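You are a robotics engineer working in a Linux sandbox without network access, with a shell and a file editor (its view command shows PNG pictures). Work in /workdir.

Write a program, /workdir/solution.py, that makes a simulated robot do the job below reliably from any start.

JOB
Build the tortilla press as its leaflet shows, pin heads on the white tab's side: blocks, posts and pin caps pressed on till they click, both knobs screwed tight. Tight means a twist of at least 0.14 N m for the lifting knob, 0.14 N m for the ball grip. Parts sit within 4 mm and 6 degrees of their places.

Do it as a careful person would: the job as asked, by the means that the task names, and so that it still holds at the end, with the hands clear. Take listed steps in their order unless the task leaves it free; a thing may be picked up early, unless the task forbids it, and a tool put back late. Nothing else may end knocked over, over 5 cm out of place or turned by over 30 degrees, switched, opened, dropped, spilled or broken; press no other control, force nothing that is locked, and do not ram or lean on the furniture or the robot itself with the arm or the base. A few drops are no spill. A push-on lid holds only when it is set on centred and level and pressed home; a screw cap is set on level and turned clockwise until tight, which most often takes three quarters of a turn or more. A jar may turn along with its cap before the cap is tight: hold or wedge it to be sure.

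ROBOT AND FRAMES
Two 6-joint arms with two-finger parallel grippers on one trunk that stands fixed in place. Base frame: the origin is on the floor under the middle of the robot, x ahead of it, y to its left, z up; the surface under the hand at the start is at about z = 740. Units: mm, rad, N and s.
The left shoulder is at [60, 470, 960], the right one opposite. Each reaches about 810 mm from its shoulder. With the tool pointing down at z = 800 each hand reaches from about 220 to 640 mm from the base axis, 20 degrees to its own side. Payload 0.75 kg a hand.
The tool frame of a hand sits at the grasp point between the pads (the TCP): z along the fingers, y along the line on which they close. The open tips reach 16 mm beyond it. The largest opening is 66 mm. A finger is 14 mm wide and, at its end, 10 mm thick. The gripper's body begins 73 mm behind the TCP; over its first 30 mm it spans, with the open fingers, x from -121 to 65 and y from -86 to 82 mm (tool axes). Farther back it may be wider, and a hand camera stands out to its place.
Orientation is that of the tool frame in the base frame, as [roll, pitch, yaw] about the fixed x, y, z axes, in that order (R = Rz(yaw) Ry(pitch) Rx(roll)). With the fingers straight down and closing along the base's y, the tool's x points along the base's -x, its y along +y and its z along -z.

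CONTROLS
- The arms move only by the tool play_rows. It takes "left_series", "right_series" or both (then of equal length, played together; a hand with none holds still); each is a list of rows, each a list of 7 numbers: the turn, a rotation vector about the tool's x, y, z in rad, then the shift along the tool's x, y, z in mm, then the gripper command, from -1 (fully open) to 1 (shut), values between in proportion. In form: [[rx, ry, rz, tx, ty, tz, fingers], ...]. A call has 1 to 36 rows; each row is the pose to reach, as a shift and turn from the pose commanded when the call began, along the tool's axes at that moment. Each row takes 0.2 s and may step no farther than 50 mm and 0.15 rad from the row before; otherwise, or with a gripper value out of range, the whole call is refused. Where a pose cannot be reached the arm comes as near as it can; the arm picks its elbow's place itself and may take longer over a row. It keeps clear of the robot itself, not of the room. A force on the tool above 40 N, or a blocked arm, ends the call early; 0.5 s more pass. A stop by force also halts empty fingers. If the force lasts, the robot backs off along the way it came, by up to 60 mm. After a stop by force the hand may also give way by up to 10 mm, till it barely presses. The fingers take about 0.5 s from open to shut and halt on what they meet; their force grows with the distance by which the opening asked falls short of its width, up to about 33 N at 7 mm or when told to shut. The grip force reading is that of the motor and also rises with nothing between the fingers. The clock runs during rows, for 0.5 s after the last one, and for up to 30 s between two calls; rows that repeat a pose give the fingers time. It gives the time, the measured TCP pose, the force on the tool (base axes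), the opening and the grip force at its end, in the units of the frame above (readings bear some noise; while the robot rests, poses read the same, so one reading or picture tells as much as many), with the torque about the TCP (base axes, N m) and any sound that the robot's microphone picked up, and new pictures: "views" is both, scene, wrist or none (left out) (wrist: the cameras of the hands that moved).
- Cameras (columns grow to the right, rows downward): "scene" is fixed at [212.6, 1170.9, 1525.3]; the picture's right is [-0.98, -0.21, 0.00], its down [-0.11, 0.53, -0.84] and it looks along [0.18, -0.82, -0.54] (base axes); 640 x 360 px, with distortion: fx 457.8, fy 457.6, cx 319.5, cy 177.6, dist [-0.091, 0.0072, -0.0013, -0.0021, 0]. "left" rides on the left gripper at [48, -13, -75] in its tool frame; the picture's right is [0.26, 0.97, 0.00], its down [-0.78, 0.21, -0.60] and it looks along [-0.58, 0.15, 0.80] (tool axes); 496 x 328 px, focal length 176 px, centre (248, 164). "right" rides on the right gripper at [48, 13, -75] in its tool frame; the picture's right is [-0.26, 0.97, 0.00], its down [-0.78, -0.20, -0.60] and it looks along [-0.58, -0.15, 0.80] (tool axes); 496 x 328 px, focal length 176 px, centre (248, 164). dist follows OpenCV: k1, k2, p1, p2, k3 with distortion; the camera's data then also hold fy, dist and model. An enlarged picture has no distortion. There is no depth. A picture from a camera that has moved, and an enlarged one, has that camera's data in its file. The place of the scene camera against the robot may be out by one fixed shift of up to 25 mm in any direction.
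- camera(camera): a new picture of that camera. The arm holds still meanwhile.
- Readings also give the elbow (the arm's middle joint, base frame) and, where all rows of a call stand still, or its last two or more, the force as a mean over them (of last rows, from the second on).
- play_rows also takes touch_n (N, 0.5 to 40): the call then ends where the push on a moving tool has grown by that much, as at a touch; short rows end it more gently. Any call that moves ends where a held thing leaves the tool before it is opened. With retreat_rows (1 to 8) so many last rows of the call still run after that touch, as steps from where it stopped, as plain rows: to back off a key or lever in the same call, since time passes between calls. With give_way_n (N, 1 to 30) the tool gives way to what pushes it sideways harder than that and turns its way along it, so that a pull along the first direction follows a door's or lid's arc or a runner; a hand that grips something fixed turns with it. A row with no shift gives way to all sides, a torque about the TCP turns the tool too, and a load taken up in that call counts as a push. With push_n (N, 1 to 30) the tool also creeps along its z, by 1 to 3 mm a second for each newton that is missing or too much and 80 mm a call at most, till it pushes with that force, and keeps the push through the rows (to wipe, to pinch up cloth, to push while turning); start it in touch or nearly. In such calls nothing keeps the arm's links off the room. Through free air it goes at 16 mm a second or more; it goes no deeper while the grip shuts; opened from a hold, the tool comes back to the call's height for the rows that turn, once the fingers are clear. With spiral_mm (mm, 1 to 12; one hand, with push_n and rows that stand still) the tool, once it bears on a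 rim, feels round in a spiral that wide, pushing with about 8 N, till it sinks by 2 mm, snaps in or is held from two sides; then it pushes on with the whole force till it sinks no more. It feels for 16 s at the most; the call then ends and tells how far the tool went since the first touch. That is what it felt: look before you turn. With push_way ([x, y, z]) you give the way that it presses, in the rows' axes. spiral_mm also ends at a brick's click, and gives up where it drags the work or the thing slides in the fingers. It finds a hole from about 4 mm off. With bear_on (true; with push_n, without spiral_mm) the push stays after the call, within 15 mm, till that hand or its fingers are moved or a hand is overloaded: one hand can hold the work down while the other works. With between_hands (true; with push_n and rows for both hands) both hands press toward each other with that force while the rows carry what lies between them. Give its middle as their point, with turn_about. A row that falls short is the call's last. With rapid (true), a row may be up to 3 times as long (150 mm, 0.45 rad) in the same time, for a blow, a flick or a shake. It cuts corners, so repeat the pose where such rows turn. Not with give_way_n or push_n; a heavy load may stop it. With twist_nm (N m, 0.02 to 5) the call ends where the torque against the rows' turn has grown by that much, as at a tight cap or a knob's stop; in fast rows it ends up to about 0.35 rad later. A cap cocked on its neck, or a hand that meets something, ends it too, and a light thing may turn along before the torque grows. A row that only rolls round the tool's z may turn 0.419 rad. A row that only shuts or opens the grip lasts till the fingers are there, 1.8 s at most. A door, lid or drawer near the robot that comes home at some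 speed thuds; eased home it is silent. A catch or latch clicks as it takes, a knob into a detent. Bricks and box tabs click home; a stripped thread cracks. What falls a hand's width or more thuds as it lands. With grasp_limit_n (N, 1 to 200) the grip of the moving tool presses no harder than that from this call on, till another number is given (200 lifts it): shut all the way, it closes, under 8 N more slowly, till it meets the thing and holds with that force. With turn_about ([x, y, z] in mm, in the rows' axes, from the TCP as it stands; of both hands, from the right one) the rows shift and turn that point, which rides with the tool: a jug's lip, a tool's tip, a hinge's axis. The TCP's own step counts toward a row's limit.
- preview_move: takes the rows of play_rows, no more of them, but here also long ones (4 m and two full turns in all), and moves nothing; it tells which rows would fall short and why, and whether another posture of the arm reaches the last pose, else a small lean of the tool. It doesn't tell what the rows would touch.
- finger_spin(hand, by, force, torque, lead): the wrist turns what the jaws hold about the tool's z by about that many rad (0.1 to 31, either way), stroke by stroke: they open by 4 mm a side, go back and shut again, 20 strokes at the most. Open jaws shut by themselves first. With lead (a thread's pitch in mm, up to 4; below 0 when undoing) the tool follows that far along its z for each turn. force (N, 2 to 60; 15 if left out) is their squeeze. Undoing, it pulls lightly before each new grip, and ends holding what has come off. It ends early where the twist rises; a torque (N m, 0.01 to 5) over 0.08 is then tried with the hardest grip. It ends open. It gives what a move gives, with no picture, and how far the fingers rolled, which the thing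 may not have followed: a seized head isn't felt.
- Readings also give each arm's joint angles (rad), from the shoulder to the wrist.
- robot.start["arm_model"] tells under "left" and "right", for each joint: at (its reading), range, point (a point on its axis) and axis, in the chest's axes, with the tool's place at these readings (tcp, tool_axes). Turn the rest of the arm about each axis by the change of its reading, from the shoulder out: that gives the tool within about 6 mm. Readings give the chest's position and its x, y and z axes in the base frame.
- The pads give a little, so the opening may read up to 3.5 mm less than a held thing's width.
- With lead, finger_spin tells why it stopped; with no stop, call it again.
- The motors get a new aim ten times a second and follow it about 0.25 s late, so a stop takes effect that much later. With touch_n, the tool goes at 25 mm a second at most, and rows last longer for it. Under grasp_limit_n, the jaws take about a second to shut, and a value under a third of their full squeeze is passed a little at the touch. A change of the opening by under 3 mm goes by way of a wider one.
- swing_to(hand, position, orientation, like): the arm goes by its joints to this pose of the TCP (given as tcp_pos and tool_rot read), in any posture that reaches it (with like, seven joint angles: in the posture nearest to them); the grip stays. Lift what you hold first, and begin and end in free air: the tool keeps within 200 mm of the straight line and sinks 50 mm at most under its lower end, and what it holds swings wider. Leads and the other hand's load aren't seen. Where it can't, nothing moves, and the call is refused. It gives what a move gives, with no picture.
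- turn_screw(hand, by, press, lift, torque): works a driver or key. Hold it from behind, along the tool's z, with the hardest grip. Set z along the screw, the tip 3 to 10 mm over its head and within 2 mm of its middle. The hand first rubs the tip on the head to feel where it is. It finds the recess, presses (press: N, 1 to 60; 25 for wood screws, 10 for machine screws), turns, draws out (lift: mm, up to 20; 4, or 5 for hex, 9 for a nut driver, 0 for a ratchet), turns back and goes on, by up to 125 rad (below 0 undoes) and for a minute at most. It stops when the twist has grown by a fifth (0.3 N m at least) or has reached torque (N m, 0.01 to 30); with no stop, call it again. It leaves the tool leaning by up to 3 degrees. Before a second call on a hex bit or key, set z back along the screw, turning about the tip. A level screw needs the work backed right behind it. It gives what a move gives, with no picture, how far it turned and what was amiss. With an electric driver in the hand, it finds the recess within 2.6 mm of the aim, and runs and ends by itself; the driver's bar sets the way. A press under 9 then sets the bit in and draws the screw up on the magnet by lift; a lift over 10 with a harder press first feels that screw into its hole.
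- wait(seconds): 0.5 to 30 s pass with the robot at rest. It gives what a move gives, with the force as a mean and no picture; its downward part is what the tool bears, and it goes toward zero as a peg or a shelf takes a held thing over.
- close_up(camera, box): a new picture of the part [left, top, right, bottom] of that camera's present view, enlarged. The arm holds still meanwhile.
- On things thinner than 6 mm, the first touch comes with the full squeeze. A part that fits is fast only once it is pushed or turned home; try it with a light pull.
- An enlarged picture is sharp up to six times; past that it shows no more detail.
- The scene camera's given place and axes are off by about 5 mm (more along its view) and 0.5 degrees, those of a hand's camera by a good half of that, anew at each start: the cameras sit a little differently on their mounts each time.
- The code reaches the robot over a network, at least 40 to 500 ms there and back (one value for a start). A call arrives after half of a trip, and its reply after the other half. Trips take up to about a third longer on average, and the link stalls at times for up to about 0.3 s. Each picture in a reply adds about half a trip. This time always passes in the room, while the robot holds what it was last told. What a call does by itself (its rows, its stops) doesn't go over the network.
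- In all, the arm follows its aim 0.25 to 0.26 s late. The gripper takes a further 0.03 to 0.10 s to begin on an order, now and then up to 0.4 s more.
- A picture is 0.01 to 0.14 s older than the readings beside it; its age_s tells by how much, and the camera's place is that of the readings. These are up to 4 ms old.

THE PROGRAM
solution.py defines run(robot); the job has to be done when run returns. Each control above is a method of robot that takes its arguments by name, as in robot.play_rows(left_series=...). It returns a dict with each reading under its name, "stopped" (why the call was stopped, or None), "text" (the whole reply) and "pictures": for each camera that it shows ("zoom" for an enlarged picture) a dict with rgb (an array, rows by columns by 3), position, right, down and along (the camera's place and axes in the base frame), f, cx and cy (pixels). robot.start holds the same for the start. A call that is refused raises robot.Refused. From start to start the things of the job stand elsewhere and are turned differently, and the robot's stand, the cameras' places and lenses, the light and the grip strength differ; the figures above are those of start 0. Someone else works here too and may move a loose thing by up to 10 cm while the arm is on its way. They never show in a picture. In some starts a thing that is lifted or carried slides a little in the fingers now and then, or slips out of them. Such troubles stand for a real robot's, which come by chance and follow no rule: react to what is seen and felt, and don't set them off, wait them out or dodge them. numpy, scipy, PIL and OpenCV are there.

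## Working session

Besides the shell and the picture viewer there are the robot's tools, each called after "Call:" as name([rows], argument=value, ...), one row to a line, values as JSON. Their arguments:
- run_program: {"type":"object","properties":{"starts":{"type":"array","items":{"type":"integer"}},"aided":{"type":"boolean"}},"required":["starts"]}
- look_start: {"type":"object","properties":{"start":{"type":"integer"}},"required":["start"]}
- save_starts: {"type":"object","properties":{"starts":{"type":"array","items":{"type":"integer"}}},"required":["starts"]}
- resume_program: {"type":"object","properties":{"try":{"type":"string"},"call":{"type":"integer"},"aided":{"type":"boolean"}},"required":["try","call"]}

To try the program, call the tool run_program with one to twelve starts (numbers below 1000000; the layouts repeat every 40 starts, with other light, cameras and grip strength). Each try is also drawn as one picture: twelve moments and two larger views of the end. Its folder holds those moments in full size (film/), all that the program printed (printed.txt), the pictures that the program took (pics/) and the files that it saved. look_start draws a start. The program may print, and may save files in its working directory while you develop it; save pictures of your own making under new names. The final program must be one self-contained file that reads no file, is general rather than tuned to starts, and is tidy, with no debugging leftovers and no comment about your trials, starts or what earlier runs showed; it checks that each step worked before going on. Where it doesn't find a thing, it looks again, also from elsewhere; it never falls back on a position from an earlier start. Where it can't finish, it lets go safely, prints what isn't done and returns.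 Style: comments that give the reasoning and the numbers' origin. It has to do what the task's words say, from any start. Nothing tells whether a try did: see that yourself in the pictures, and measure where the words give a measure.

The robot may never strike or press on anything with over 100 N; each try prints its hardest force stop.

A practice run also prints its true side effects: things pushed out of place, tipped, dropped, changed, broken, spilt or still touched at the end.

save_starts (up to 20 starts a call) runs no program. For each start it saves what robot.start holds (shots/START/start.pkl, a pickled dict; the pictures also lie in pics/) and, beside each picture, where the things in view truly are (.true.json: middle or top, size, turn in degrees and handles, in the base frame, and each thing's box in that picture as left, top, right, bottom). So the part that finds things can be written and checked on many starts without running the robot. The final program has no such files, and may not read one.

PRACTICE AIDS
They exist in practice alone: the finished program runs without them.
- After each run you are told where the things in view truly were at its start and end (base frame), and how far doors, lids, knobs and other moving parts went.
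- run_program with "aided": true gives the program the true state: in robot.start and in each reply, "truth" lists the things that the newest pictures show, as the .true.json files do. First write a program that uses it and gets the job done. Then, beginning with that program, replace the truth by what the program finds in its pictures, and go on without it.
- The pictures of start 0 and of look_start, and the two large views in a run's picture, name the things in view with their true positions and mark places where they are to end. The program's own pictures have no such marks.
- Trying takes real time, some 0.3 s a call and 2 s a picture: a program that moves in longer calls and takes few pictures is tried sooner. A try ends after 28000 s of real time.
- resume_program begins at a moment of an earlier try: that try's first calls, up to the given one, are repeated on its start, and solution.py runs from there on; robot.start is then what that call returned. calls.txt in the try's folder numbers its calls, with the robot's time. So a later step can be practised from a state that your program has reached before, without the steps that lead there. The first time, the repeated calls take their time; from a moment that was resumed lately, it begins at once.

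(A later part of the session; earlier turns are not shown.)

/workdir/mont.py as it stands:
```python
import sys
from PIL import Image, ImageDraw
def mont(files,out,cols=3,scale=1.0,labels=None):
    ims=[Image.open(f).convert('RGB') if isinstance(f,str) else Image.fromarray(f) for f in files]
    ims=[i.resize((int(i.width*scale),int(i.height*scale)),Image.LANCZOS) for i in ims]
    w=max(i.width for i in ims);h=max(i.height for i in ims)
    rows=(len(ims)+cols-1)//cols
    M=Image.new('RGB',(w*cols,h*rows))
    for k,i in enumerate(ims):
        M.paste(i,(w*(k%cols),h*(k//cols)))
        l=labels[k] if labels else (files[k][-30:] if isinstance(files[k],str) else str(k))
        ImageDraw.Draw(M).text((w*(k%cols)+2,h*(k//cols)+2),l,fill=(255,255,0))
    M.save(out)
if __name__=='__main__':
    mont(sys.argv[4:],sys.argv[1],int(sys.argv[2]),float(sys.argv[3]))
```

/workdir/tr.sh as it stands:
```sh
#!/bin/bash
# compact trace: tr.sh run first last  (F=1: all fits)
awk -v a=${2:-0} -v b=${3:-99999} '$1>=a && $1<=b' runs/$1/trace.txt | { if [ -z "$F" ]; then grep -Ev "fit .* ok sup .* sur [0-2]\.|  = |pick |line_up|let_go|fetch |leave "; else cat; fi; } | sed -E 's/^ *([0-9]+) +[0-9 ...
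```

```bash
cd /workdir; F=1 ./tr.sh 028_start3 180 200; F=1 ./tr.sh 028_start5 130 200; F=1 ./tr.sh 028_start6 100 200
```

```text
180 #### step lay the plate on
180 plan plate10 left width 30 0.0/0 > 0.0/0 [402.4 100.7 763.9] cpu 0.1
180 grasp plate10 Hold
180 travel left [362.2 354.7 834]
182 fit plate ok sup 0.76 sur 3.2 n 338 d [-2.5 -4.2 -1.2] [0.7 0.1 0.6]
183 close_in left [358.4 355.6 801.8] 0.9/-0.9/0.6 [0 -0.9 0.9] F [1.8 -0.7 2.4]
184 fit plate ok sup 0.79 sur 1.9 n 349 d [0.1 0.3 -0.8] [-0.1 0.1 0.1]
185 close_in left [358.5 355.6 801.8] 0.9/-0.7/0.2 [0.8 -0.3 0.7] F [1.1 -0.8 2.9]
186 glide left [358.5 355.6 778.8] left [-0.3 -0.5 1.3] F [-0.3 -1.1 4.1] 
187 truth plate [361,367,759] -80.0 0 [740,778]
187 fingers left 0 gap 29.7
188 glide left [358.2 356.3 806.8] left [-3 0.4 -1.6] F [0.5 -0.5 -9.7] 
189 fit plate ok sup 0.76 sur 1.0 n 311 d [-0.8 0 -0.5] [0.1 0 -0]
189 line_up Fitting 45
189 travel left [403 117.9 879.1]
191 fit base FAIL sup 0.00 sur 0.0 n 0 d [0 0 0] [0 0 0]
192 fit base FAIL sup 0.00 sur 0.0 n 0 d [0 0 0] [0 0 0]
193 fit base FAIL sup 0.00 sur 0.0 n 0 d [0 0 0] [0 0 0]
193 !! Trouble('the base is not where it was')
130 #### step lay the plate on
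130 plan plate10 left width 30 0.0/0 > 0.0/0 [396.3 115 763.9] cpu 0.1
130 grasp plate10 Hold
130 travel left [367.7 365.7 834]
132 fit plate ok sup 0.78 sur 2.6 n 330 d [1.7 4.2 -1.7] [0.2 0 -0.1]
133 close_in left [370.8 364.8 801.7] 0.5/-1.7/0.5 [0.2 -0.5 1.7] F [-1.8 -0.8 3.2]
134 fit plate ok sup 0.76 sur 0.7 n 342 d [0 0.3 -0] [0.1 0 0.1]
135 close_in left [370.8 364.8 801.7] 0.1/-0.3/0.2 [-0.1 0.1 0.3] F [-1 -0.3 2]
136 glide left [370.8 364.8 778.7] left [0.9 -0.1 -0.8] F [2.1 -0.8 3] 
137 fingers left 0 gap 29.6
138 glide left [369.2 365.3 808.7] left [-1.1 -0.6 -2] F [-0.5 -0.2 -8.8] 
139 fit plate ok sup 0.75 sur 1.1 n 354 d [-1 -0.1 0.3] [0.1 0.2 0.1]
139 line_up Fitting 45
139 travel left [396.3 132.9 880.3]
141 fit base FAIL sup 0.00 sur 0.0 n 3 d [0 0 0] [0 0 0]
142 fit base FAIL sup 0.00 sur 0.0 n 2 d [0 0 0] [0 0 0]
143 fit base FAIL sup 0.00 sur 0.0 n 1 d [0 0 0] [0 0 0]
143 !! Trouble('the base is not where it was')
100 > play_rows {} heard: snap
100 glide left [392.8 14.9 807.9] left [-0.4 -0.4 -4.4] F [-2.6 3.2 7.6] miss [-0 0.6 0.5] turn [0.5 -0.2 -0]
100 let_go left base8
101 fingers left 47.3 gap 47.5
102 glide left [391.9 17.6 856] left [1.6 1 -0.2] F [1.7 -3 -4.6] 
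102 clicked 3
103 #### step press a post on
103 plan post17 right width 16 0.4/34 > 0.5/34 [358.8 15.3 761.6] cpu 0.1
103 grasp post17 Hold
103 travel left [330 440 1010]
104 travel right [633.6 -178.1 860.2]
106 fit post ok sup 0.66 sur 0.8 n 120 d [-1 -0.3 -0.9] [-0.1 0.1 0.8]
107 close_in right [633.6 -178.7 828.1] 1.6/1.2/0.6 [-1.4 0.8 -1.2] F [-1 -1.1 3.5]
108 fit post ok sup 0.64 sur 0.5 n 130 d [-0.1 0.1 -0.1] [0.1 -0 0]
110 close_in right [633.5 -178.7 828.1] 2.0/2.0/0.3 1.0/0.5/0.1 [0.6 -0.8 -0.5] F [-1 -0.2 1.7]
111 glide right [633.5 -178.7 805.1] left [2.2 -1.8 1.3] F [1.4 1.1 2] 
112 truth post [632,-172,773] 66.0 1 [740,806]
112 fingers right 0 gap 15.4
```

```bash
cd /workdir; F=1 ./tr.sh 028_start6 112 200; python3 mont.py /tmp/m.jpg 3 1 runs/028_start1/ov/00{72,74,79,80}_block.jpg runs/028_start1/ov/0081_fail.jpg runs/028_start3/ov/0194_fail.jpg runs/028_start6/ov/0108_post.jpg runs/028_start6/ov/011*_fail.jpg
```

```text
112 truth post [632,-172,773] 66.0 1 [740,806]
112 fingers right 0 gap 15.4
```

View /tmp/m.jpg

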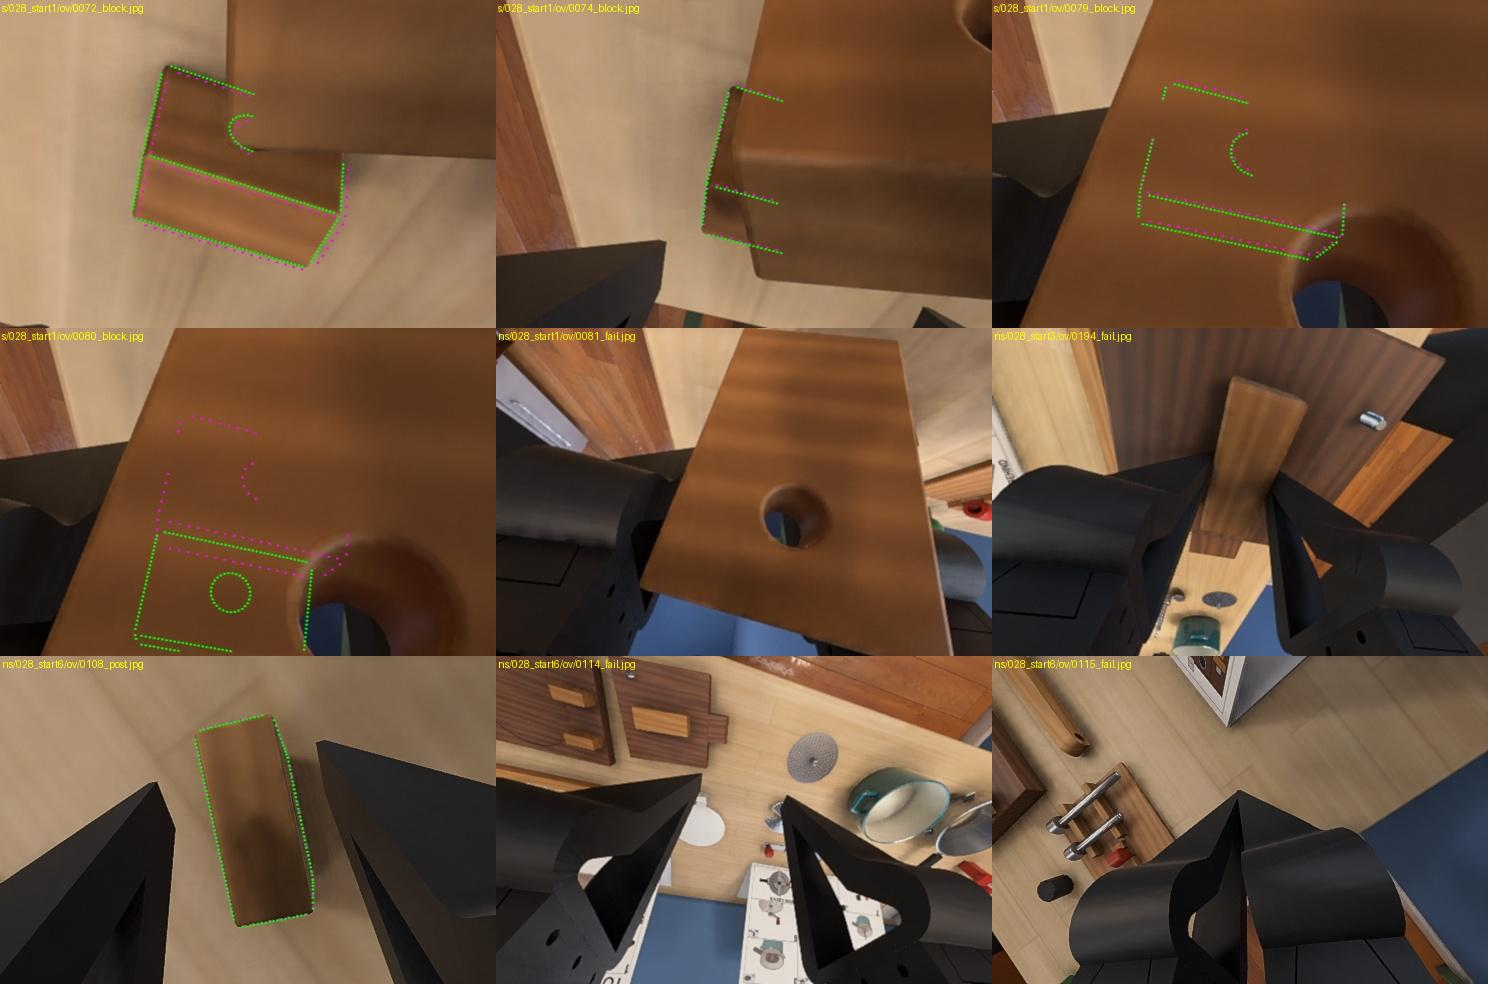

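```bash
cd /workdir; tail -8 runs/028_start6/calls.txt | cut -c1-600; tail -12 runs/028_start6/trace.txt | cut -c1-400; ls runs/028_start6 runs/028_start6/film
```

```text
108 173.2 s close_up
109 175.7 s play_rows
110 177.8 s play_rows
111 179.6 s play_rows
112 180.8 s play_rows
113 182.6 s play_rows
114 182.7 s close_up
115 182.8 s close_up
 103  161.2 #### step press a post on
 103  161.2 plan post17 right width 16  0.4/34 > 0.5/34 [358.8  15.3 761.6]z[-0. -0.  1.] True cpu 0.1
 103  161.2 grasp  post17 Hold
 103  161.2  travel  left [ 330.  440. 1010.]z[ 0.  0. -1.]
 104  166.0  travel  right [ 633.6 -178.1  860.2]z[ 0.24  0.51 -0.83]
 106  170.5  fit post ok sup 0.66 sur 0.8 n 120 d [-1.  -0.3 -0.9] [-0.1  0.1  0.8] sd [0.47 0.1  0.58] [0.1 0.4 0.3]
 107  173.1  close_in right [ 633.6 -178.7  828.1]z[ 0.23  0.51 -0.83] True 1.6/1.2/0.6 [-1.4  0.8 -1.2] trim [-3. -3.  1. -1.  3.  2.] F [-1.  -1.1  3.5]
 108  173.1  fit post ok sup 0.64 sur 0.5 n 130 d [-0.1  0.1 -0.1] [ 0.1 -0.   0. ] sd [0.41 0.09 0.39] [0.1 0.4 0.2]
 110  177.8  close_in right [ 633.5 -178.7  828.1]z[ 0.23  0.51 -0.83] True 2.0/2.0/0.3 1.0/0.5/0.1 [ 0.6 -0.8 -0.5] trim [-3.  1. -1.  2.  5.  0.] F [-1.  -0.2  1.7]
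 111  179.6  glide right [ 633.5 -178.7  805.1]z[ 0.23  0.51 -0.83] True left [ 2.2 -1.8  1.3] F [1.4 1.1 2. ] 
 112  180.8     truth post [632.0, -172.0, 773.0] 66.0 1 [740.0, 806.0]
 112  180.8  fingers right 0 gap 15.4
runs/028_start6:
calls.txt
film
film.png
fits.pkl
moves.pkl
ov
pics
printed.txt
solution.py
trace.txt

runs/028_start6/film:
00_0s.png
01_13s.png
02_38s.png
03_51s.png
04_64s.png
05_79s.png
06_97s.png
07_109s.png
08_125s.png
09_142s.png
10_171s.png
11_183s.png
```

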